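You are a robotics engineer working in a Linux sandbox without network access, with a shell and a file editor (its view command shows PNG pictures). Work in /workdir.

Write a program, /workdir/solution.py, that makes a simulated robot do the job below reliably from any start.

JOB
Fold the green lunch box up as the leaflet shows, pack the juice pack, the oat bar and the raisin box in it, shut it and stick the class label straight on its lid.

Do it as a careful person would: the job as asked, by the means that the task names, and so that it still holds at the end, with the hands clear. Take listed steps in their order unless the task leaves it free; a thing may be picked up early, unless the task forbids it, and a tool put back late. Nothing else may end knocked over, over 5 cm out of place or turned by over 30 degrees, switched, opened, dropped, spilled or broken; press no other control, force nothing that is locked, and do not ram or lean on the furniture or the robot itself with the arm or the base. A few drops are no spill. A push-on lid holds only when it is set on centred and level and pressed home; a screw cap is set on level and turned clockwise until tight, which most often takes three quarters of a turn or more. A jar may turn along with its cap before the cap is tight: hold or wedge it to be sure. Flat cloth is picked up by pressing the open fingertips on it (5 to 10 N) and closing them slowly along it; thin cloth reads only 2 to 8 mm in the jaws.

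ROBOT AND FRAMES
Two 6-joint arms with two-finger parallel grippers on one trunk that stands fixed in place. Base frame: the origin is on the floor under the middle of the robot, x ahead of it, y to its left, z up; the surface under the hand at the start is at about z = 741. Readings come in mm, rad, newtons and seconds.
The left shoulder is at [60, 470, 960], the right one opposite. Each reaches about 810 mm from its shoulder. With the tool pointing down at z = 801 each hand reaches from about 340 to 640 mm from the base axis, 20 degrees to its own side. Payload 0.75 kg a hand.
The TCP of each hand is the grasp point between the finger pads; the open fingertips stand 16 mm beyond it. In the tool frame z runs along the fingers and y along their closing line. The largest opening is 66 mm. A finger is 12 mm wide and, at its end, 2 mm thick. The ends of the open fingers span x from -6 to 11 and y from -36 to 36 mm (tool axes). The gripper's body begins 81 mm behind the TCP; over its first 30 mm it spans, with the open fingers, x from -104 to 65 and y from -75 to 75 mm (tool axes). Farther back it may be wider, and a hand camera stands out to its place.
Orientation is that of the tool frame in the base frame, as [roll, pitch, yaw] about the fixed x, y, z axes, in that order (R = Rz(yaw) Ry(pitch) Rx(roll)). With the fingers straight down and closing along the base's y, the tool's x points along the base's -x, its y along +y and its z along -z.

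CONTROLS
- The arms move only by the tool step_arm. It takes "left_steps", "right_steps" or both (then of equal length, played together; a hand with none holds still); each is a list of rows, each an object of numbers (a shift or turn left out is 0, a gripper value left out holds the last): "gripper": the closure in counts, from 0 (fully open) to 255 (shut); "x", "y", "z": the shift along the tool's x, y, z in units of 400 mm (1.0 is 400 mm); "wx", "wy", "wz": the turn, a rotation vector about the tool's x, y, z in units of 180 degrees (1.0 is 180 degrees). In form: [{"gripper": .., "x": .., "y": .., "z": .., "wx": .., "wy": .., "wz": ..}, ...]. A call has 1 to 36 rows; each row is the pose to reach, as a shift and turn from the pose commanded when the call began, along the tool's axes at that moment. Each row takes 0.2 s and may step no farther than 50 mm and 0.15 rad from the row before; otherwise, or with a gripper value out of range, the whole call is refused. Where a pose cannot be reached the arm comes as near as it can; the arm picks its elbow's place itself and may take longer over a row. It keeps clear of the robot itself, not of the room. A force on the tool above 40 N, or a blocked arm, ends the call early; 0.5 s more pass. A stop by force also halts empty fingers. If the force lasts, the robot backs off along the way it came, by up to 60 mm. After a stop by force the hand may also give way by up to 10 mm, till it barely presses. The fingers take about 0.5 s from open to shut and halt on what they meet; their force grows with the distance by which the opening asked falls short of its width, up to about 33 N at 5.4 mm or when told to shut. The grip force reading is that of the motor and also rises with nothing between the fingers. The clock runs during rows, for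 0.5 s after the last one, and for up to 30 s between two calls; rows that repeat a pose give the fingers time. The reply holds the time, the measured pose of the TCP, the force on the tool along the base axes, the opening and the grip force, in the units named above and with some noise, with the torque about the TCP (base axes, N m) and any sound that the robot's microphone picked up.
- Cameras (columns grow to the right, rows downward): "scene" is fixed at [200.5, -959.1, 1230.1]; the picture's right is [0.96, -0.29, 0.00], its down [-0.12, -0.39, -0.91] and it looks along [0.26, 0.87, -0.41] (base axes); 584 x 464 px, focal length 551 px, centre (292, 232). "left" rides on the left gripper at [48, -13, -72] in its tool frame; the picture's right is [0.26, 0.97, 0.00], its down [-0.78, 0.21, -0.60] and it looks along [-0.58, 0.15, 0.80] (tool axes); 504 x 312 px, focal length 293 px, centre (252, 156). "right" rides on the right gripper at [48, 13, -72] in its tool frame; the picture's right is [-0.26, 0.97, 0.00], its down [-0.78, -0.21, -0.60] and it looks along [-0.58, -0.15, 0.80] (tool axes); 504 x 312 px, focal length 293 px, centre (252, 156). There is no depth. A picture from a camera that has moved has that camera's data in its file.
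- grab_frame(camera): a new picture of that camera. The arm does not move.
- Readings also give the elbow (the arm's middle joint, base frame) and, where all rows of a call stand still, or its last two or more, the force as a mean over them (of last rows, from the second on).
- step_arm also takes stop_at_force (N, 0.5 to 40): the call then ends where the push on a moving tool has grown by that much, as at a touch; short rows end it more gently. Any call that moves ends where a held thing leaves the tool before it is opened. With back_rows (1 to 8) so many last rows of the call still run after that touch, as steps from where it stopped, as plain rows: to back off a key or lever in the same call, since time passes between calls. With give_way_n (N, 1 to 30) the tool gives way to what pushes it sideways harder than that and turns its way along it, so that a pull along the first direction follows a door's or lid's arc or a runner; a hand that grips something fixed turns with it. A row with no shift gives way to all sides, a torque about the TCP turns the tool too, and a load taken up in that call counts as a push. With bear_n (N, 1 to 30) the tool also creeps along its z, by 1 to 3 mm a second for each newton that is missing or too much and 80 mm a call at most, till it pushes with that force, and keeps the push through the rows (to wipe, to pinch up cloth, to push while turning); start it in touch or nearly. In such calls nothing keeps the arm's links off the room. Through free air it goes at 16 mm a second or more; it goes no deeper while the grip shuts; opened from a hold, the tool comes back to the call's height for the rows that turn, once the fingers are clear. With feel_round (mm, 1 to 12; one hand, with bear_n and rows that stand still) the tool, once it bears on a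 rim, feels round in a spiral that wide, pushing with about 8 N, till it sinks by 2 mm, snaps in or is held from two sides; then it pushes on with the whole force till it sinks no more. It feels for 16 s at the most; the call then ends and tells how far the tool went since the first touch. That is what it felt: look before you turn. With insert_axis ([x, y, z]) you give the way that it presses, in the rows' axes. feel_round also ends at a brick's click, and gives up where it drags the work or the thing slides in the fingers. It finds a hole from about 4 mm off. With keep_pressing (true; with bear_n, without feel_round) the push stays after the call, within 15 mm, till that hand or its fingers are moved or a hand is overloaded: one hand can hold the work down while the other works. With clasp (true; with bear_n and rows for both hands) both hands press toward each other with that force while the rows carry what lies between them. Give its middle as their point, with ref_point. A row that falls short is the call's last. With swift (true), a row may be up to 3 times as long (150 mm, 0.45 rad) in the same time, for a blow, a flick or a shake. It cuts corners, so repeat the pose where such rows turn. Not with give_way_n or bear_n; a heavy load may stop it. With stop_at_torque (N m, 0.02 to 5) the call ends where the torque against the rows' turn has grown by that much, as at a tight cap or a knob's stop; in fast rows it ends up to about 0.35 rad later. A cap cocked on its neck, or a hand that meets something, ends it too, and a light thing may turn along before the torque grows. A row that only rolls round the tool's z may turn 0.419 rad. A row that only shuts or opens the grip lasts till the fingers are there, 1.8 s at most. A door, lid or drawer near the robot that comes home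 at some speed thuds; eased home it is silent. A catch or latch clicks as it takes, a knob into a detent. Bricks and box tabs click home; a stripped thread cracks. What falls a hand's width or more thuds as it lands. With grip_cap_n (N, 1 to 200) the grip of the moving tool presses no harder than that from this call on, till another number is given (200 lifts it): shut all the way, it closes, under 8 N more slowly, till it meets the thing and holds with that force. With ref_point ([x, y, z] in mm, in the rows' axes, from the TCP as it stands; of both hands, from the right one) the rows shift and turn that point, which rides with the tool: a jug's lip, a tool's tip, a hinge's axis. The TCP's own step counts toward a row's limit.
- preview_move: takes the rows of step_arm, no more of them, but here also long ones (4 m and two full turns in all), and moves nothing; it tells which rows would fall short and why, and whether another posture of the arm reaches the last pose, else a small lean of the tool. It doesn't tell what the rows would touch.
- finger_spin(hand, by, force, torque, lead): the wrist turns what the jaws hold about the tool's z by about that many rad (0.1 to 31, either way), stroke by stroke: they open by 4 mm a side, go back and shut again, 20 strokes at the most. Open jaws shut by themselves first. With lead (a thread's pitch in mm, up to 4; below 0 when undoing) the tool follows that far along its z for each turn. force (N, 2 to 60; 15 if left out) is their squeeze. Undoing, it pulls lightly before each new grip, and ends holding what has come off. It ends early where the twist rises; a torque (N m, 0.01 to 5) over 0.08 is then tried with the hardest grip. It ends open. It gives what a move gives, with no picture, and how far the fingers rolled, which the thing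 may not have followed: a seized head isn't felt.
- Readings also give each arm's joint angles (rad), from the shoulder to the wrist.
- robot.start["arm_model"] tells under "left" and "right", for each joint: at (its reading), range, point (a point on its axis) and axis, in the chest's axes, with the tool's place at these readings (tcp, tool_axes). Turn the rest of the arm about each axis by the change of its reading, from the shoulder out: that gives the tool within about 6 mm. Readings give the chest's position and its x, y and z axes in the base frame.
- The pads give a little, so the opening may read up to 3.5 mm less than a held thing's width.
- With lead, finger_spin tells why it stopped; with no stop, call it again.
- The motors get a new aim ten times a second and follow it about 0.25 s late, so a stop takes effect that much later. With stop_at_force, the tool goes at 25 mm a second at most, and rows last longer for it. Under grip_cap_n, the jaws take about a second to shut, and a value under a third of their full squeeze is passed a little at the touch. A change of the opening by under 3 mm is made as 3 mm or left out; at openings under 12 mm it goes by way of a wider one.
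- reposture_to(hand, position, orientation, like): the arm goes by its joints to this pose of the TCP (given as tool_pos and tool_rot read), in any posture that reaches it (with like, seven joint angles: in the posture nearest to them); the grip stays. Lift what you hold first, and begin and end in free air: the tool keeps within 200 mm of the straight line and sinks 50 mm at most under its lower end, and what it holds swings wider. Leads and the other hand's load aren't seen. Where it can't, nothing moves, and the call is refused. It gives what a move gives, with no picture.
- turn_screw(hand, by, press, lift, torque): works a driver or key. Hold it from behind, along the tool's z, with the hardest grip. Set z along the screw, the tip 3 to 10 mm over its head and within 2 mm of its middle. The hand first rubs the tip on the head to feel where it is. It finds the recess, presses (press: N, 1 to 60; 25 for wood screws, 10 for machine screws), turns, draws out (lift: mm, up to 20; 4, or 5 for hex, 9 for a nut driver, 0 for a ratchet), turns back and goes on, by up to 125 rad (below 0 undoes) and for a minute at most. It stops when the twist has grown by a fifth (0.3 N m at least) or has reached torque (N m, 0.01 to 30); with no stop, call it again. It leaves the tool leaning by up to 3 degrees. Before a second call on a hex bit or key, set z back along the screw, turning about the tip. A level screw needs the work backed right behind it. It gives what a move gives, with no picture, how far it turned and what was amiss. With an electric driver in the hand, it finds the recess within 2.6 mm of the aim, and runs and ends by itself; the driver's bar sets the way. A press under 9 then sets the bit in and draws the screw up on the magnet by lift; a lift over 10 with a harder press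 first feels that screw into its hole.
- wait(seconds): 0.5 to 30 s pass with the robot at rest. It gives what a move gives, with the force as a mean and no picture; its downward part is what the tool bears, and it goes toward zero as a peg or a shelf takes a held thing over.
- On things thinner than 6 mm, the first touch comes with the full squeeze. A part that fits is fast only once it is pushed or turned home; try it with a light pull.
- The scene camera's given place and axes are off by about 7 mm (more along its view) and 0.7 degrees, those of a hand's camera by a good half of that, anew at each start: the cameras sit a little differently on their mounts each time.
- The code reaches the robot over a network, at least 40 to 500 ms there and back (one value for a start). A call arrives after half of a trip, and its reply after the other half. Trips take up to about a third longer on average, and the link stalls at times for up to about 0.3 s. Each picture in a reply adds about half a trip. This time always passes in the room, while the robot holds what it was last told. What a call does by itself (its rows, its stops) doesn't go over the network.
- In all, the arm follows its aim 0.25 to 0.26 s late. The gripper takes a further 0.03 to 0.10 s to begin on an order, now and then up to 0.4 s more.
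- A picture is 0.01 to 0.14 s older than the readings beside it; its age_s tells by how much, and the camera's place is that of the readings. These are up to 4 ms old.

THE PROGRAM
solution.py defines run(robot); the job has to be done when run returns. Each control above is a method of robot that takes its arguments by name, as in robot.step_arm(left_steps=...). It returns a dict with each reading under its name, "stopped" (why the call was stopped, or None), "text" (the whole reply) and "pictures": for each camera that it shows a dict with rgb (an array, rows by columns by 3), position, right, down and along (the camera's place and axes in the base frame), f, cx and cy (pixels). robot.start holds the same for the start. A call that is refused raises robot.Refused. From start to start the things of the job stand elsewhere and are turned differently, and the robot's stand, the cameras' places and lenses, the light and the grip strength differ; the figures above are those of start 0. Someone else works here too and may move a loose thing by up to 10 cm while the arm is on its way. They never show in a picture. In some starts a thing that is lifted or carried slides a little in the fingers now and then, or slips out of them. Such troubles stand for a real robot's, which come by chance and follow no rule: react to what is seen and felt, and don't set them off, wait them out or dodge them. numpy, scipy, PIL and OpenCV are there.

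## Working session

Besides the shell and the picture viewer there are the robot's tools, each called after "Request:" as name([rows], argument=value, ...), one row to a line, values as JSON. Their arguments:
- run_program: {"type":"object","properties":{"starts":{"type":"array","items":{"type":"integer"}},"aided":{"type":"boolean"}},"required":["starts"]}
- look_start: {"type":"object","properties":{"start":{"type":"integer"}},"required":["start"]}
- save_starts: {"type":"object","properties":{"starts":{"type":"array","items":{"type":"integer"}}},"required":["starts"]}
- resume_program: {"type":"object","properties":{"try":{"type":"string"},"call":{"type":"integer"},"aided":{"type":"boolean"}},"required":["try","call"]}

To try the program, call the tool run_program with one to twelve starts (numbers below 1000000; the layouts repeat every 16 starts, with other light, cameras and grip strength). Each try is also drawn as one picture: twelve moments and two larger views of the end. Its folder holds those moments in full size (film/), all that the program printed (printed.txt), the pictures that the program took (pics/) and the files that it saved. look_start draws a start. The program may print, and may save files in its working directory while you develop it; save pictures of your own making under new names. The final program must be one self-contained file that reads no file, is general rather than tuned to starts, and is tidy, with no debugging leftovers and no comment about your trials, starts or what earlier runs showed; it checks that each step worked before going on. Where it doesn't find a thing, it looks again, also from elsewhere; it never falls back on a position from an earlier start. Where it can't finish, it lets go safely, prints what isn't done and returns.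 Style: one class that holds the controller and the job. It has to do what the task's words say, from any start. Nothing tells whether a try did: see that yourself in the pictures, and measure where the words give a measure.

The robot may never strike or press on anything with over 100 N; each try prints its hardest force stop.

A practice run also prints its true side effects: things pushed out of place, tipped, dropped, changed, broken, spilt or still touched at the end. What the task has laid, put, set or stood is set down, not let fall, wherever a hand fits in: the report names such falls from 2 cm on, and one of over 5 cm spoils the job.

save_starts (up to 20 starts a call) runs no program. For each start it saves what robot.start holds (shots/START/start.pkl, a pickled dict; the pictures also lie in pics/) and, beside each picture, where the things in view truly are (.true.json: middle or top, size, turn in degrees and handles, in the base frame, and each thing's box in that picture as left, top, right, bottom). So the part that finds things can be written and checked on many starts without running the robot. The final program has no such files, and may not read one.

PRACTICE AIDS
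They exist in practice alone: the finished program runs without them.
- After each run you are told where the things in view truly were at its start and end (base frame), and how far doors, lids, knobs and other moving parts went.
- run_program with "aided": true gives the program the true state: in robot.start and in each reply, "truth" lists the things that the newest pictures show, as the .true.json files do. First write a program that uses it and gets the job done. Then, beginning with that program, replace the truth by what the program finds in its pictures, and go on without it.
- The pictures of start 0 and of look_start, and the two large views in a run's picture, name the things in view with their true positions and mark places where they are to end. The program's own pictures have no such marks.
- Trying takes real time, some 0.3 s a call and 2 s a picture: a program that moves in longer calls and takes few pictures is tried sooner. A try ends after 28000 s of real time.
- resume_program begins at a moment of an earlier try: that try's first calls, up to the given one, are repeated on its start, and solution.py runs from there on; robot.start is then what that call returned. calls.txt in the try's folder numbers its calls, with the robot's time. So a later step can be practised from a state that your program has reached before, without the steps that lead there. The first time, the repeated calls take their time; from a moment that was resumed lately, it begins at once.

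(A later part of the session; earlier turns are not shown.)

```bash
cd /workdir/dev; cat > evobs.py <<'E'
# evobs.py [maxshare] : re-run doubtful observations; old/new position errors
from core import *
import re,os
def cases(pats,maxshare,minerr=99):
    for d in sorted(sum([glob.glob('/workdir/runs/'+p) for p in pats],[])):
        if not os.path.exists(d+'/log.pkl'): continue
        O=pickle.load(open(d+'/log.pkl','rb'))['obs']; Q={int(m[1]):(int(m[2]),int(m[3])) for m in re.finditer(r'obs(\d+) \d+ \w+ ok (\d+)/(\d+)',open(d+'/out.txt').read())}
        R=[]
        for k,o in enumerate(O):
            b=o['seen'].get('green lunch box')
            if k>18 and b and k in Q and o['k'].get('scales')!=(8,5,2.5,1):
                R.append([*(np.array(b['centre'][:2])-o['after'][:2]),*o['after'][:2],Q[k][0]/Q[k][1],k,*b['centre'][:2],b['yaw']])
        R=np.array(R,float)
        if len(R)<20: continue
        A=np.c_[np.ones(len(R)),(R[:,2:4]-R[:,2:4].mean(0))/300]; w=np.ones(len(R))
        for _ in range(5):
            c=np.linalg.solve(A.T*w@A+np.diag([0,2,2]),A.T*w@R[:,:2]); e=norm(R[:,:2]-A@c,axis=1); w=1/(1+(e/2)**2)
        L=[(int(r[5]),r[6:8]-a@c,r[8],x,r[4]) for r,a,x in zip(R,A,e) if (r[4]<maxshare or x>minerr) and x<30]
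        if L: yield d.split('/')[-1],L
if __name__=='__main__':
    E=[];t0=time.time()
    for run,L in cases(['11[58]_*','12[18]_*'],float(sys.argv[1]),4.5):
        R=Replay(run); j=R.j
        for k,xy,yaw,old,share in L:
            views=R.load(k); o=R.o; j.done={s for s in SIDES if j.angle(s+' inner')>80}
            ok=j.observe(views,o['doubts'],*o['a'],**o['k']); e=norm(j.state[:2]-xy)
            ex,fo=sum(j.agreement(v,j.state,j.panels) for v in views)
            E.append((old,e,abs(wrap(yaw-o['after'][3])),abs(wrap(yaw-j.state[3]))))
            if max(e,old)>4.5: print(run[:3]+run[9:],k,'s' if o['k'] else 'r','' if ok else 'FAIL','%.0f>%.0f'%(old,e),'%.0f>%.0f'%(100*share,100*fo/ex),end=' | ')
    E=np.array(E); print('\n',len(E),E.mean(0),(E>4.5).sum(0),'%.1fs'%((time.time()-t0)/len(E)))
E
cat > /tmp/b.py <<'E'
import sys; sys.path.insert(0,'/workdir/dev')
from core import *
ims=[]
for run,k in (('128_start21',31),('128_start11',34),('118_start15',55)):
    R=Replay(run); j=R.j; V=R.load(k); print(R.o['doubts'],R.o['state'][:4],R.o['after'][:4],np.sqrt(np.diag(R.o['cov']))[:4],R.o['seen']['green lunch box']['centre'],R.o['seen']['green lunch box']['yaw'])
    ims+=[overlay(j,v,R.o['after'],1) for v in V[:2]]
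sheet(ims,2)
E
python3 /tmp/b.py
```

```text
{'front': np.float64(115.1484978681459)} [366.   455.7  746.29 607.67] [369.15 452.74 746.3  607.62] [12.05 12.16  0.74  6.01] [362.0, 459.0, 749.0] -112.0
{'front': np.float64(105.43382466615374)} [ 384.18 -209.91  732.03  622.48] [ 391.57 -211.91  732.18  623.18] [12.06 12.05  1.03  6.01] [386.0, -211.0, 735.0] -97.0
{'right back ear': 116.2} [ 337.67 -296.84  744.58 1164.61] [ 333.01 -305.37  744.64 1163.2 ] [12.02 12.02  0.74  6.  ] [334.0, -297.0, 747.0] 82.0
```

View /tmp/m.png

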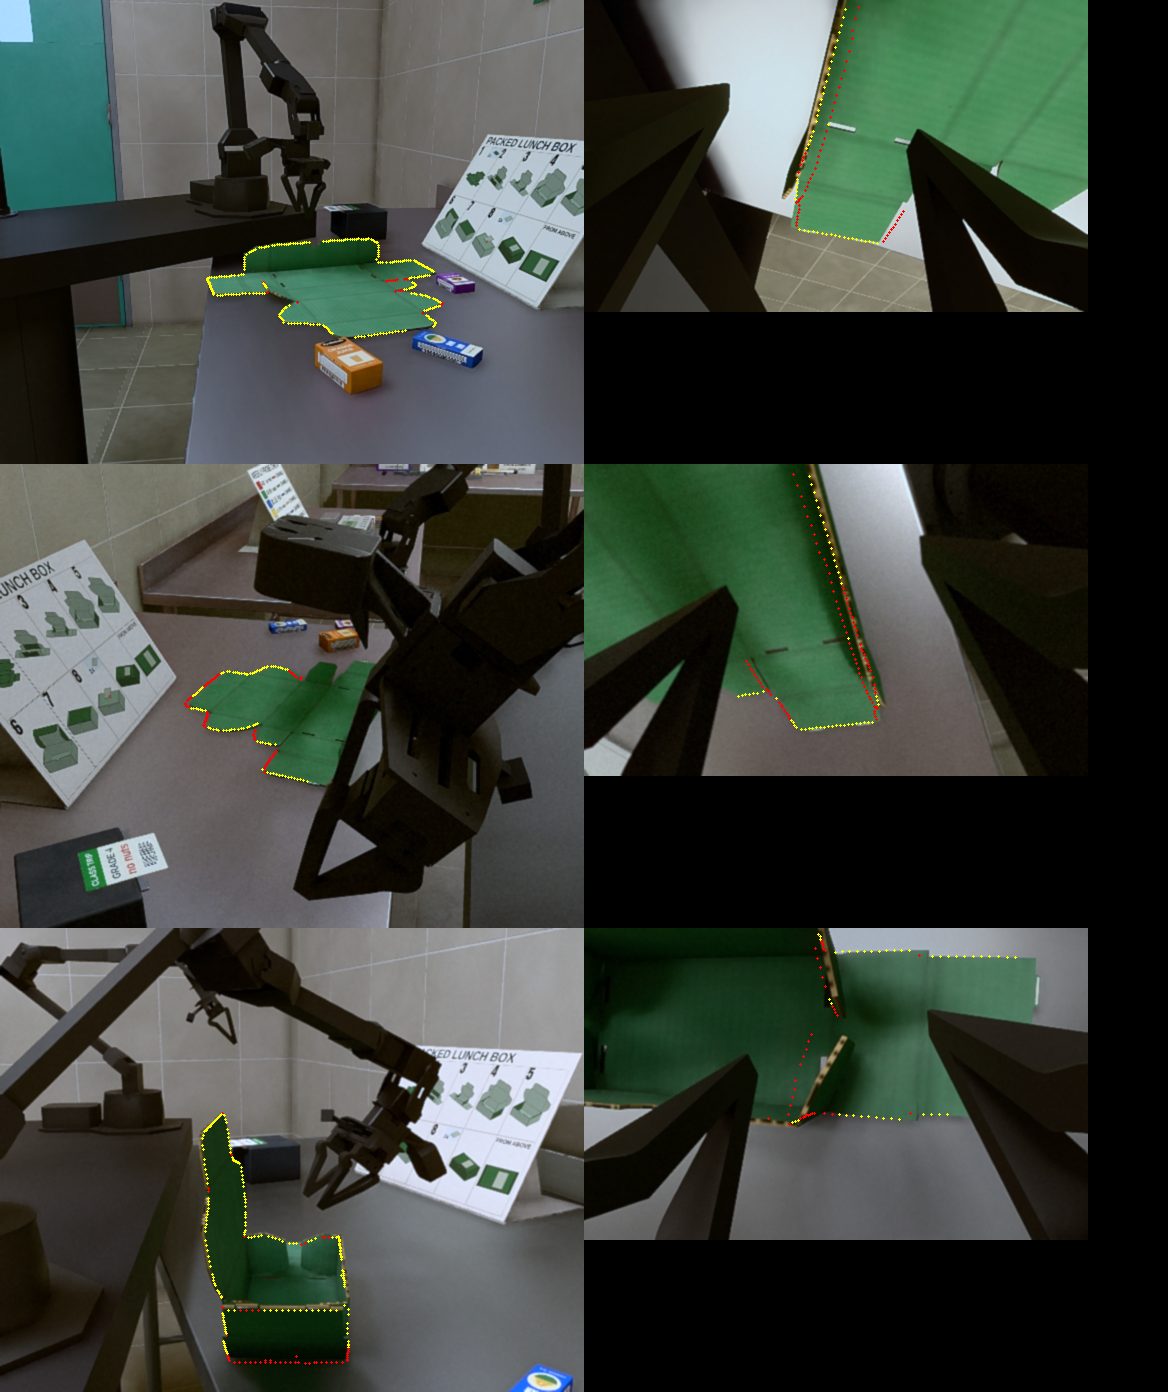

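```bash
cd /workdir/dev; cp -r src src_v7; cat > _e.py <<'E'
from ed import *
put('30','''
    def observe(self, views, doubts=None, scales=(5, 2.5, 1, 1)):
        """Updates the estimate from the views. The doubts give, for some creases, the largest angle that they may have."""
        doubts = doubts or {}
        self.doubt(doubts)
        for lost in (False, True):
            state = self.state
            if lost:
                self.loosen(slide=40)
                state = self.search(views, state, 130, np.arange(-40, 41, 8))
            state, covariance = self.settle(views, state, doubts, scales)
            for _ in range(2 * self.explains(views, state, 0.3)):
                name, better = self.stray_crease(views, state)
                if not name:
                    break
                self.doubt([name])
                state, covariance = self.fit(views, better, scales, self.panels)
            if self.explains(views, state, 0.4) and not self.explains(views, state, 0.87):
                self.loosen(5, 0)
                nudged = [state + np.pad(polar(7, state[YAW] + way), (0, STATES - 2)) for way in range(0, 360, 90)]
                fits = [(state, covariance)] + [self.settle(views, guess, doubts, (1, 1, 1)) for guess in nudged]
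                state, covariance = max(fits, key=lambda fit: self.likeness(views, fit[0]) + 150 * (fit is fits[0]))
            if self.explains(views, state, 0.6):
                self.state, self.covariance = state, covariance
                return True
        return False

    def settle(self, views, state, doubts, scales):
        """Fits a guess to the views: first the panels that are not in doubt, then the creases that are, then all."""
        if doubts:
            state = self.fit(views, state, scales[:-1], set(self.panels).difference(*map(self.carried_by, doubts)))[0]
        for name in list(doubts) * min(len(doubts), 2):
            state = self.scan(views, state, name, doubts[name])
        return self.fit(views, state, scales, self.panels)
''')
E
python3 _e.py; grep -n "def polar" -A3 src/00_head.py; grep -n "def settle" src/*; timeout 570 python3 evobs.py 0.84
```

```text
42:def polar(radius, degrees):
43-    return radius * vec(cos(degrees), sin(degrees))
44-
45-
src/10_arm.py:146:    def settle(self, views, state, doubts, scales):
```

```bash
cd /workdir/dev; cp src_v7/* src/; grep -c "def refine" src/* | grep -v ":0"; sed -i 's/self\.settle(/self.refine(/g; s/def settle(/def refine(/' _e.py; python3 _e.py; diff <(cat src_v7/10*) <(cat src/10*); (python3 -u evobs.py 0.84 > /tmp/ev1.txt 2>&1 &) ; sleep 560; cat /tmp/ev1.txt
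```

```text
11510 59 r  7>1 74>90 | 11510 77 r  7>7 85>87 | 11510 78 s  6>6 88>91 | 11511 92 s FAIL 16>2 98>54 | 11513 53 r  8>1 77>85 | 1159 42 r  5>5 88>88 | 1159 66 r  16>16 64>67 | 11812 33 r  5>4 83>85 | 11812 64 r  8>8 85>87 | 11812 65 s  7>0 82>87 | 11812 80 s  15>0 63>80 | 11814 42 r  5>5 77>84 | 11814 87 s  3>8 62>92 | 11815 39 r  7>7 83>84 | 11815 40 s  5>3 87>88 | 11815 55 r  9>9 86>88 | 11815 56 s  6>6 91>91 | 1188 47 r  5>5 86>87 | 1188 49 r  9>2 68>94 | 1188 50 s  6>6 85>92 | 1189 44 r  5>5 87>87 | 1189 48 r  5>5 89>89 | 1189 56 r  10>1 77>85 | 1189 57 s  8>8 83>83 | 1189 93 s  2>9 66>83 | 12113 49 r  8>1 79>88 | 12113 50 r  8>1 71>89 | 12113 51 r  7>1 75>88 | 12113 52 s  6>1 85>90 | 12121 25 r  6>1 75>93 | 12121 47 r  5>5 89>91 | 12123 37 r  5>1 76>84 | 12123 83 r  8>8 79>83 | 12123 84 s  7>3 75>85 | 12126 47 r  5>5 84>86 | 12126 61 s  2>6 75>95 | 1281 35 r  6>6 93>93 | 1281 36 s  5>2 85>93 | 12810 49 r  5>0 76>91 | 12811 34 r  7>1 61>92 | 12811 35 r  6>1 82>96 | 12811 100 r  6>6 74>80 | 12811 102 r  8>8 69>75 | 12811 103 s  7>2 72>95 | 12821 31 r  7>2 77>90 | 
```

```bash
cd /workdir/dev; sleep 30; tail -c 330 /tmp/ev1.txt; cat src/60_fold.py
```

```text
7 r  5>1 76>84 | 12123 83 r  8>8 79>83 | 12123 84 s  7>3 75>85 | 12126 47 r  5>5 84>86 | 12126 61 s  2>6 75>95 | 1281 35 r  6>6 93>93 | 1281 36 s  5>2 85>93 | 12810 49 r  5>0 76>91 | 12811 34 r  7>1 61>92 | 12811 35 r  6>1 82>96 | 12811 100 r  6>6 74>80 | 12811 102 r  8>8 69>75 | 12811 103 s  7>2 72>95 | 12821 31 r  7>2 77>90 |     # ---- Folding ----

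    def across(self, name, along=0.0, flip=1, pitch=0.0, base=None):
        """Gives a maker of waypoints in the plane across a crease.

        Its point is (outward, upward) from the crease, and its lean is the direction from the
        fingertips to the wrist, counted like the crease's angle. Pitch leans the hand along the crease.
        """
        panel = self.panels[name]
        base = self.panel_poses()[panel.parent] if base is None else base
        plane = np.array([panel.out, Z])

        def waypoint(point, lean, opening, finger=0):
            back = polar(1, lean) @ plane
            origin = panel.pivot + along * panel.axis + point @ plane + 4.9 * abs(sin(pitch)) * back
            pose = frame(origin, -back * cos(pitch) - panel.axis * sin(pitch), flip * polar(1, lean + 90) @ plane)
            return self.at_tip(base @ pose, opening, finger * flip)
        return waypoint

    def carried_by(self, name):
        return [key for key, panel in self.panels.items() if self.panels[name].index in panel.chain]

    def pose_of(self, name, angles):
        return self.panel_poses(self.bent(angles))[name]

    @staticmethod
    def spring_back(peak):
        """The angle that a crease keeps of the largest that it was bent to."""
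        return 0.64 * peak - 7

    @staticmethod
    def there_and_back(pose, there, back):
        """The poses on the way through some key rows of numbers, and those on the way on through some more."""
        return [pose(*row) for row in through(*there)], [pose(*row) for row in through(there[-1], *back)]

    def grip_legs(self, name, edge, heading, flip, poses, back=(), slacks=(), axis=None, depth=17.0, opening=30.0):
        """Takes a panel by its faces at a point of its edge, with the wrist toward heading, and leads it through poses.

        With slack, the hand stays behind the panel by that angle about the axis, and only the outer fingertip pushes it.
        """
        grip = frame(vec(*edge, CARD / 2), -vec(*polar(1, heading), 0), flip * Z)
        first = poses[0] @ grip
        first[:3, 3] = apply(self.panel_poses()[name], grip[:3, 3])
        aside = first @ shift(-flip * np.clip((first[2, 3] - self.state[TABLE] - 12) / 2, 5, opening / 2) * Y)
        reach = min(depth, (aside[2, 3] - self.state[TABLE] - 4) / max(-first[2, 2], 0.01))
        grip = grip @ shift(depth * Z)
        axis = self.panels[name].axis if axis is None else axis
        behind = shift(-CARD / 2 * Z) @ grip
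        lead = [self.at_tip(pose @ turn(axis, -slack, behind[:3, 3]) @ behind, 4 + depth * sin(min(slack, 90)) + slack / 15, OUTER * flip)
                if slack else self.at_tip(pose @ grip, 0) for pose, slack in itertools.zip_longest(poses, slacks)]
        return dict(enter=[self.at_tip(aside @ shift(ahead * Z), wide, OUTER * flip)
                           for ahead, wide in ((-50, opening + 20), (-12, opening), (reach, opening))],
                    grip=[self.at_tip(blend(first @ shift(reach * Z), poses[0] @ grip, 0.7), 9), lead[0]],
                    lead=lead[1:],
                    ease=[self.at_tip(pose @ grip, 0) for pose in back],
                    leave=[self.at_tip([*poses, *back][-1] @ grip @ shift(-out * Z), wide)
                           for out, wide in ((0, 12), (0, 24), (depth + 12, 24), (depth + 55, OPEN))])

    def ear_legs(self, ear, ways, lean, flip):
        """Takes an ear by its tip, with the wrist leaning from the way that its wall points toward the way that it points."""
        x, y = self.panels[ear].out[0], self.panels[self.panels[ear].parent].out[1]
        edge = np.interp(lean, (42, 85), (133, 146)) * x, np.interp(lean, (42, 85), (102, 86)) * y
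        return self.grip_legs(ear, edge, y * (90 - x * lean), flip, *ways, depth=22)

    def lead(self, legs, push=0.0, early=False, dwell=SETTING_TIME):
        """Runs the legs of a grip on a panel's faces, with a push (N) where it turns back. False if it did not get that far."""
        try:
            self.move(legs['enter'], stride=12)
            self.move(legs['grip'], stride=8, dwell=2)
            if not self.holds_card():
                self.move(legs['enter'][::-1], stride=15)
                return False
            self.move(legs['lead'], push=push * early)
            self.press(legs['lead'][-1], push)
            self.wait(dwell)
            self.move(legs['ease'] + legs['leave'][:2], dwell=2)
            self.move(legs['leave'][2:], stride=20)
            return True
        except Setback:
            self.let_go()
            return False

    def bending(self, name, plan, variants, moving=None, push=0.0, early=False, **more):
        """The stroke that takes a panel so far over that it springs back to where it is wanted. The table flattens a wall's ears."""
        def act(legs, peak, **_):
            made = self.lead(legs, push, early)
            if made and peak > 120:
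                self.state = self.bent(dict.fromkeys(self.ears_of(name), 0))
                self.doubt(self.ears_of(name))
            self.expect({name: self.spring_back(peak) if made else self.angle(name)})
        return Stroke(f'fold the {name}', plan, act, variants, moving or self.carried_by(name), **more)

    def sliding(self, places):
        """Slides the box along places by its front wall."""
        now = self.angle('front')

        def plan(angles, x, lean, flip):
            poses = [self.pose_of('front', {'front': a}) for a in spread(*angles, 6)]
            poses += list(standing(places, self.state[TABLE]) @ inv(self.footing()) @ poses[-1])
            return self.grip_legs('front', (x, -112.7), lean - 90, flip, poses, depth=20 if self.packed else 24)

        def act(legs, **_):
            if self.lead(legs, dwell=0.5 if now > 80 else SETTING_TIME):
                self.state = self.placed(places[-1])
            self.expect({'front': max(now, 45)}, 25)

        angles = [(now, max(now, 87))] if now > 50 else [(max(now, 39), 90), (62, 90), (55, 60)] if now > 16 else ()
        variants = choices(angles=angles, x=(28, -28), lean=(0, 25, -25), flip=(1, -1))
        variants += [dict(variant, lean=variant['x']) for variant in choices(angles=angles, x=(45, -45), flip=(1, -1))]
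        return self.moving_along(Stroke('slide the box', plan, act, variants if self.angle('lid') < 20 else []))

    def towing(self, places):
        """Slides the box along places by a front ear, as a last resort while the front wall is low."""
        ear, wall = self.ears_of('front')[0], max(self.angle('front') + 3, 18)

        def plan(**grip):
            poses = [self.pose_of(ear, {'front': wall, ear: a}) for a in spread(max(self.angle(ear), 64 - 1.2 * wall), 66, 6)]
            poses += list(standing(places, self.state[TABLE]) @ inv(self.footing()) @ poses[-1])
            return self.ear_legs(ear, [poses], **grip)

        def act(legs, **_):
            if self.lead(legs, dwell=0.5):
                self.state = self.placed(places[-1])
            self.expect({ear: max(self.angle(ear), 33)}, 25, slide=20)

        needed = 'room' in self.done and wall < 50 and self.angle(ear) + self.angle('front') > 25
        return self.moving_along(Stroke('tow the box', plan, act, choices(lean=(35, 60, 85), flip=(1, -1)) if needed else []))

    def dragging(self, places):
        """Drags the box along places under the fingertips; it cannot be turned that way."""
        spot = vec(0, 0, LID_TOP) if 'lid' in self.done else vec(0, 30 * (self.angle('back') < 40), CARD)

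        def plan(pitch, heading):
            poses = standing(places, self.state[TABLE]) @ shift(spot) @ turn(Z, heading) @ frame(-pitch * X, vec(sin(pitch), 0, -cos(pitch)), Y)
            return dict(enter=[self.at_tip(shift(height * Z) @ poses[0], OPEN) for height in (80, 8, 1)],
                        lead=[self.at_tip(pose, OPEN) for pose in poses],
                        leave=[self.at_tip(shift(height * Z) @ poses[-1], OPEN) for height in (5, 90)])

        def act(legs, **_):
            self.move(legs['enter'], stride=15)
            height = 0
            for pose, opening in legs['lead'][:1] + legs['lead']:
                self.move([(shift(height * Z) @ pose, opening)], stride=15, push=11)
                height = np.clip(self.held_up((pose, opening)), -8, 12)
            self.move(legs['leave'])
            self.state = self.placed(places[-1])
            self.review(slide=20)

        variants = choices(pitch=(0,), heading=(90, -90)) + choices(pitch=(28,), heading=range(0, 360, 45))
        return self.moving_along(Stroke('drag the box', plan, act, variants if 'lid' in self.done or not self.packed else []))

    def pinching(self, ear):
        """Bends a flat ear up: one finger pins the card behind the crease, the other lifts the edge."""
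        dips = (2.6, 3.2, 2.0, 2.6, 3.8, 1.4)
        dip = dips[self.tries[f'lift the {ear}'] % len(dips)]
        panel = self.panels[ear]

        def plan(tilt, **place):
            at = self.across(ear, 78 * self.panels[panel.parent].out @ panel.axis, base=self.footing(), **place)
            lean, heel = 90 + max(self.angle(ear) - 16, -dip), vec(-10, CARD / 2)
            return dict(enter=[at(heel + polar(height, lean), lean, OPEN, INNER) for height in (75, 20, 7)],
                        touch=[at(heel + polar(1, lean), lean, OPEN, INNER)],
                        press=[at(heel, lean, OPEN, INNER)],
                        lift=[(at(heel, a, 60.8 - 0.08 * (a - 90), INNER)[0], 44) for a in spread(lean, 90 + tilt, 7.6)],
                        leave=[at(heel + (0, 3), 85 + tilt, 60, INNER), at(heel + (0, 6), 110, OPEN, INNER),
                               at(heel + (15, 0) + polar(80, 110), 110, OPEN, INNER)])

        def act(legs, **_):
            self.move(legs['enter'], stride=15)
            self.settle(legs['enter'][-1], 1.2)
            with contextlib.suppress(Setback):
                self.move(legs['touch'], stride=4)
                self.move(legs['press'], dwell=2, push=18)
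                self.press(legs['press'][0], 30, felt=19)
                self.move(legs['lift'][:1], stride=OPEN, dwell=3, push=self.push, grip_cap_n=9)
                self.move(legs['lift'][1:], swing=8, push=0.8 * self.push)
                if self.width() > 47:
                    self.wait(SETTING_TIME / 2)
            self.insist(legs['leave'], grip_cap_n=FULL_GRIP)
            self.expect({ear: 28}, 25, slide=6)

        return Stroke(f'lift the {ear}', plan, act, choices(tilt=(52, 45), pitch=(0, 12, -12), flip=(1, -1)), [ear])

    def raising_front(self):
        def plan(peak, start, x, lean, flip):
            ways = self.there_and_back(lambda angle, height: shift(height * Z) @ self.pose_of('front', {'front': angle}),
                                       self.over_the_ear(self.ears_of('front')[0], max(self.angle('front'), start), peak), [(88, 0)])
            return self.grip_legs('front', (x, -112.7), lean - 90, flip, *ways)

        return self.bending('front', plan, choices(peak=(147, 140), start=(38, 62), x=(35, -35), lean=(0, 25, -25), flip=(1, -1)), push=20,
                            swept=self.sweep(self.carried_by('front'), [{'front': angle} for angle in range(40, 140, 15)]))

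    def turning_ear(self, name):
        """While the ear is turned, the far end of its wall is pressed on the table, so that the box does not turn along."""
        wall = self.panels[name].parent
        x, y = self.panels[name].out[0], self.panels[wall].out[1]

        def plan(peak, lean, flip):
            footing = self.footing()
            ways = self.there_and_back(
                lambda angle, upright, heel: footing @ turn(-x * Y, heel, 100 * x * X) @ inv(footing) @ self.pose_of(name, {name: angle, wall: upright}),
                [(self.angle(name), self.angle(wall), 0), (90, 80, 3), (peak, 80, 6)], [(95, 87, 2), (self.spring_back(peak), 84, 0)])
            edge = np.interp(lean, (0, 40), (131, 145)) * x, np.interp(lean, (0, 40), (103.5, 95.5)) * y
            return self.grip_legs(name, edge, y * (90 - x * lean), flip, *ways, depth=20)

        peaks, leans = ((142,), (10, 25, -5)) if wall == 'front' else ((130, 120, 110), (45, 43, 50))
        return self.bending(name, plan, choices(peak=peaks, lean=leans, flip=(1, -1)))

    def heeling(self, side):
        """Heels the tray over on the crease of a side wall, by the front ear, so that the table bends the crease."""
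        x, outer, ear = SIDES[side], self.panels[f'{side} outer'], f'{side} front ear'
        tilt = partial(turn, -outer.axis, about=outer.pivot)

        def plan(peak, lean, flip):
            footing, now = self.footing(), (self.angle('front'), self.angle(ear))
            ways = self.there_and_back(
                lambda wall, angle, heel: footing @ tilt(heel) @ inv(footing) @ self.pose_of(ear, {'front': wall, ear: angle}),
                [(*now, 0), (90, 90, 0), (90, 90, peak)], [(90, 90, 0), (85, now[1], 0)])
            return self.grip_legs(ear, (125 * x, -107), -90 - x * lean, flip, *ways, depth=32)

        tilts = [tilt(heel) for heel in range(11, 54, 7)]
        return self.bending(f'{side} outer', plan, choices(peak=(53,), lean=(0, -10), flip=(1, -1)), self.panels, push=8,
                            support=170 * x * X[None], swept=self.sweep(self.carried_by('back'), [{}], tilts + [tilt(58)]), tilts=tilts)

    def creasing(self, side):
        """Takes a side wall so deep that the fingers span its two upper creases, and bends the lowest one alone."""
        name = f'{side} outer'

        def plan(peak, **place):
            at, angle, rest = self.across(name, **place), self.angle(name), self.spring_back(peak) + 2
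            lean = max(angle + 3, 28)

            def under(depth, gap):
                return at(np.maximum(polar(123, angle) - polar(depth, lean) - polar(gap, lean + 90), 1), lean, OPEN, OUTER)

            def holding(angle, opening=0, radius=45):
                return at(polar(radius, angle), angle, opening)

            return dict(enter=[under(-45, 8), under(-8, 14), under(78, np.clip(angle - 15, 5, 14))],
                        grip=[holding(lean + 7, 6), holding(lean + 7)],
                        lead=[holding(a) for a in spread(lean + 7, peak, 6)],
                        ease=[holding(a) for a in spread(peak, rest, 6)],
                        leave=[holding(rest, 14), holding(rest, 36), holding(rest, 36, 135), holding(rest, OPEN, 175)])

        x = SIDES[side]
        return self.bending(name, plan, choices(peak=(94,), along=(6 * x,), pitch=(0, 10 * x), flip=(1, -1)))

    def rolling(self, side):
        """Curls a side wall up by its edge, pushes it down inside with one fingertip, and squeezes and leans it into its slots.

        On the way the push passes from the outer fingertip to the inner one. Meanwhile the jaws move alone and drag the box inward,
        which keeps the wall up.
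        """
        names = [f'{side} {part}' for part in ('outer', 'top', 'inner')]
        x, inner = SIDES[side], names[-1]
        keys = np.vstack([through((66, 4, 4, 0), (88, 17, 15, 0), (85, 38, 17, 0)),
                          (86, 44, 19, 8.5), (86, 50, 21, 17), through((86, 56, 23, 25), (87, 54, 36, 100), spacing=25)])

        def plan(pitch, flip):
            legs = self.grip_legs(inner, (221 * x, 0), 90 - x * (90 + pitch), flip,
                                  [self.pose_of(inner, dict(zip(names, key))) for key in keys], slacks=keys[:, 3], depth=27)
            del legs['leave']
            at = self.across(names[0], 0, flip, x * pitch, self.footing())
            low = self.across(names[0], 6 * x, flip, x * (pitch + 4), self.footing())

            def pushing(slope, out):
                tip = vec(-4, 63.5) + polar(out, 180 + slope)
                return at(tip, 88, 4 - tip[0], INNER)

            return dict(legs, swap=[at(vec(-33, 64), 77, 7, OUTER), at(vec(-40, 63.5), 102, 7, INNER), at(vec(-40, 63), 102, 62, INNER),
                                    at(vec(-40, 59), 84, 62, INNER), at(vec(-40, 52), 86, 62, INNER)],
                        push=[pushing(22, 40), pushing(40, 44), pushing(55, 46)],
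                        rock=[at(vec(-3.4, 18), lean, 0) for lean in (106, 90)],
                        squeeze=[at(vec(-3.4, 18), 90, 0)],
                        regrip=[low(vec(-4, 16), 90, opening) for opening in (14, 0)],
                        lean=[(low(vec(-8, 16), 90 + lean, 8 + 40 * sin(lean), INNER)[0], 0) for lean in np.arange(4, 37, 3.5)],
                        leave=[low(vec(4, height), 90, OPEN, OUTER) for height in (22, 110)])

        def act(legs, **_):
            clicks = self.clicks
            try:
                self.roll(legs, dict(zip(names, keys[0])))
            except Setback:
                self.let_go()
            if self.clicks < clicks + 2:
                self.review(dict(zip(names, (95, 85, 125))), slide=20)
            if self.clicks >= clicks + 2 or self.clicks > clicks and self.angle(names[0]) > 84:
                self.done.add(side)
                self.state = self.bent(self.locked_creases())
                free = ~np.isin(range(STATES), [self.panels[name].index for name in self.locked_creases()])
                self.covariance = self.covariance * np.outer(free, free) + np.diag(~free)
                self.review(slide=15)

        return Stroke(f'lock the {side} wall', plan, act, choices(pitch=(22, 26), flip=(x, -x)), names + ['front'],
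                      after=self.righting() if self.angle('back') < 82 and not self.locked_creases() else None)

    def roll(self, legs, gripped):
        """Runs the legs that roll a side wall in, till both of its tabs have clicked."""
        clicks, held = self.clicks, sum(opening == 0 for _, opening in legs['lead'])
        self.move(legs['enter'], stride=12)
        self.move(legs['grip'], stride=8, dwell=2)
        if not self.holds_card():
            raise Setback('the fingers missed the wall')
        if abs(self.track(gripped, 12)[0]) > 13:
            raise Setback('the box slid away')
        self.move(legs['lead'][:held])
        self.insist(legs['lead'][held - 1:held + 3], push=8, dwell=1)
        self.bear_down(legs['lead'][held + 3:] + legs['swap'] + legs['push'], 14, stride=3.5, swing=5, dwell=1)
        self.insist(legs['squeeze'], stride=8, dwell=3, push=10)
        for push in (10, 16, 22, 22):
            if self.width() > 10:
                self.insist(legs['rock'], swing=2, dwell=5, push=push)
        for _ in range(4 * (6 < self.width() < 10)):
            self.insist(legs['regrip'], dwell=2)
            self.insist(legs['regrip'][-1:], dwell=3, push=20)
            for i, (pose, _) in enumerate(legs['lean']):
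                latched = self.clicks >= clicks + 2
                self.insist([(pose, 0)], swing=0.1, push=21 + 1.2 * i)
                if latched:
                    break
            if self.clicks >= clicks + 2:
                self.insist([(pose, self.width() + 20)], dwell=3, push=self.push / 2)
                break
            self.insist(legs['lean'][::-1] + legs['regrip'][-1:], swing=1, push=10)
        self.insist(legs['leave'])

    def holds_card(self):
        return 1.0 < self.width() < 5.0

    def locked_creases(self):
        """The creases that the locked walls hold fast, with their angles."""
        return {f'{side} {part}' if part in SIDE_PANELS else part: angle for side in self.done & set(SIDES) for part, angle in LOCKED.items()}

    def tray_strokes(self):
        """The strokes that can come next in folding the tray."""
        if self.angle('back') < (40 if 'long walls' in self.done else 70):
            return self.long_wall_strokes()
        self.done.add('long walls')
        strokes = []
        for side in SIDES:
            ears = [name for name in (f'{side} front ear', f'{side} back ear') if self.angle(name) < 52]
            if ears:
                strokes += map(self.turning_ear, ears)
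            elif self.angle(f'{side} outer') < (40 if self.locked_creases() else 36):
                strokes.append(self.heeling(side) if self.angle(f'{side} outer') < 15 else self.creasing(side))
        return strokes or [self.rolling(side) for side in SIDES if side not in self.done]

    def sweep(self, names, angles, poses=(np.eye(4),)):
        """Points (in the box frame) that these panels pass, with the creases at each of the angles and the box at each of the poses."""
        others = set(self.panels) - set(names)
        points = apply(inv(self.footing()), np.vstack([self.cloud(self.box_bodies(self.bent(some), others)) for some in angles]))
        return thinned(np.vstack([apply(pose, points) for pose in poses]), 16)

    def recover(self, setback):
        """Sets down what the hand still holds, frees the fingers, and looks at the box anew."""
        if self.load and not isinstance(setback, Slipped):
            with contextlib.suppress(Setback):
                self.perform(self.load.put_back(), may_shift=False)
        self.let_go()
        self.review(slide=20)

    def raising_by(self, ear, peaks):
        """The crease of a long wall is too stiff to be pinched up, so the wall is led by an ear."""
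        wall = self.panels[ear].parent
        other, = set(self.ears_of(wall)) - {ear}

        def pose(start, angle, height):
            bends = max(self.angle(ear), 64 - 1.2 * start), 5, -12
            return shift(height * Z) @ self.pose_of(ear, {wall: angle, ear: np.interp(angle, (start, 90, 145), bends)})

        def plan(peak, lean, flip):
            start = max(self.angle(wall) + 3, 18)
            ways = self.there_and_back(partial(pose, start), self.over_the_ear(other, start, peak), [(self.spring_back(peak), 0)])
            return self.ear_legs(ear, ways, lean, flip)

        leans, push = ((35, 42), 18) if peaks[0] > 90 else ((35, 60, 85), 4)
        return self.bending(wall, plan, choices(peak=peaks, lean=leans, flip=(1, -1)), push=push,
                            swept=self.sweep(self.carried_by(wall), [{wall: angle} for angle in range(8, peaks[0] - 5, 6)]))

    def righting(self):
        """Sets the back wall upright by an ear. While it leans out, its ears stand too high for the side walls to close over them."""
        def plan(side, lean, flip):
            x, name = SIDES[side], f'{side} back ear'
            ways = self.there_and_back(lambda back, ear: self.pose_of(name, {'back': back, name: ear}),
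                                       [(self.angle('back'), max(self.angle(name), 78)), (92, 95)], [(86, 85)])
            return self.grip_legs(name, (132 * x, 103), 90 - x * lean, flip, *ways, depth=16)

        def act(legs, **_):
            self.lead(legs, push=3)
            self.expect({'back': 82}, 15)

        return Stroke('right the back wall', plan, act, choices(lean=(32, 45, 22), side=list(SIDES), flip=(1, -1)),
                      [f'{side} {part}' for side in SIDES for part in ('back ear', 'inner')])

    def ears_of(self, wall):
        """The ears of a wall, the more bent one first."""
        return sorted((name for name in self.panels if name.endswith(f'{wall} ear')), key=self.angle, reverse=True)

    def over_the_ear(self, ear, start, peak):
        """A wall's angles and heights: an ear that is bent inward props it up till it leans far enough to flatten the ear."""
        return [(start, 0)] + [(95, 0), (128, 31 * sin(max(self.angle(ear), 0)))] * (peak > 128) + [(peak, 0)]

    def long_wall_strokes(self):
        """The front wall is at first raised only so far that the box can be slid and turned by it."""
        wall = 'front' if self.angle('front') < 72 else 'back'
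        ears = self.ears_of(wall)
        if 19 < self.angle('front') < 72:
            return [self.raising_front() if self.angle(ears[0]) < 40 else self.raising_by(ears[0], (145, 142))]
        leading = {ear: self.raising_by(ear, (65,) if wall == 'front' else (145, 142)) for ear in ears}
        lifted = [ear for ear in ears if self.angle(ear) + self.angle(wall) > 25]
        flat = [ear for ear in ears if ear not in lifted and (wall == 'front' or self.angle(ear) > self.angle(ears[0]) - 6)]
        return [leading[ear] for ear in lifted] + [self.pinching(ear) for ear in sorted(flat, key=lambda ear: not self.choose(leading[ear]))]
```

```bash
cd /workdir/dev; tail -c 300 /tmp/ev1.txt; pgrep -f evobs; cat > _e.py <<'E'
from ed import *
rep("""                if attempt > 1 or all(self.explains(some, self.state, 0.5, name) for name in doubts or ()):
                    return""","""                shares = {None: 0.6 if attempt else 0.8, **dict.fromkeys(doubts or (), 0.5)}
                if attempt > 1 or all(self.explains(some, self.state, share, name) for name, share in shares.items()):
                    return""")
E
python3 _e.py; python3 build.py < std.py; cat std.py; cat sum.sh
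```

```text
>8 79>83 | 12123 84 s  7>3 75>85 | 12126 47 r  5>5 84>86 | 12126 61 s  2>6 75>95 | 1281 35 r  6>6 93>93 | 1281 36 s  5>2 85>93 | 12810 49 r  5>0 76>91 | 12811 34 r  7>1 61>92 | 12811 35 r  6>1 82>96 | 12811 100 r  6>6 74>80 | 12811 102 r  8>8 69>75 | 12811 103 s  7>2 72>95 | 12821 31 r  7>2 77>90 | 28789
def test(j): j.watch=('lock','shut'); j.run()
#!/bin/bash
# one-paragraph digest of each run of the latest (or given) batch
n=${1:-$(ls /workdir/runs | sort | tail -1 | cut -d_ -f1)}
for d in /workdir/runs/${n}_*; do echo "# $(basename $d): $(grep ^DO $d/out.txt | sed -E 's/^DO [0-9]+ t[0-9]+ //; s/ [lr] .*//; s/feel table/f/; s/(fold|lift|lock|pack|take|set) ([a-z])[a-z]* ?([a-z])?[a-z]* ?([a-z])?[a-z]*/\1-\2\3\4/; s/fold-//; s/ .*//' | tr '\n' ' ')"; grep -E "Setback|Error|out of reach|FAIL|force on the tool|thud|crack|leant|The label|^find" $d/out.txt | grep -v "FAIL 0/[0-9] " | cut -c1-${W:-110} | head -${N:-8}; grep "Not done" $d/out.txt | head -1; done
```

```bash
cd /workdir/dev; sleep 45; tail -c 400 /tmp/ev1.txt; pgrep -f evobs; top -bn1 | head -12 | tail -6
```

```text
s  6>1 85>90 | 12121 25 r  6>1 75>93 | 12121 47 r  5>5 89>91 | 12123 37 r  5>1 76>84 | 12123 83 r  8>8 79>83 | 12123 84 s  7>3 75>85 | 12126 47 r  5>5 84>86 | 12126 61 s  2>6 75>95 | 1281 35 r  6>6 93>93 | 1281 36 s  5>2 85>93 | 12810 49 r  5>0 76>91 | 12811 34 r  7>1 61>92 | 12811 35 r  6>1 82>96 | 12811 100 r  6>6 74>80 | 12811 102 r  8>8 69>75 | 12811 103 s  7>2 72>95 | 12821 31 r  7>2 77>90 | 28789
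  PID USER      PR  NI    VIRT    RES    SHR S  %CPU  %MEM     TIME+ COMMAND
28789 agent     20   0  641036 178756  53384 R  93.9   4.4  11:01.74 python3.13
  443 root      20   0   41804  23976   5016 S   4.9   0.6  10:08.30 python3.13
    1 root      10 -10   68516  15952  10192 S   0.0   0.4   4:48.19 process_a+
    2 root      20   0       0      0      0 S   0.0   0.0   0:00.02 kthreadd
    3 root      20   0       0      0      0 S   0.0   0.0   0:00.00 pool_work+
```

```bash
cd /workdir/dev; while pgrep -f evobs.py >/dev/null; do sleep 5; done; tail -c 330 /tmp/ev1.txt
```

```text
02 r  8>8 69>75 | 12811 103 s  7>2 72>95 | 12821 31 r  7>2 77>90 | 12827 50 r  5>5 84>86 | 12827 80 s  0>5 78>80 | 12827 87 s  2>5 76>91 | 12830 55 s  5>5 93>94 | 12830 92 r  1>7 70>91 | 12830 94 r  6>6 79>89 | 12830 95 r  6>6 83>89 | 12830 96 s  6>6 94>95 | 12831 50 r  8>1 64>93 | 
 142 [3.28 2.45 0.53 0.5 ] [48 31  0  0] 5.2s
```

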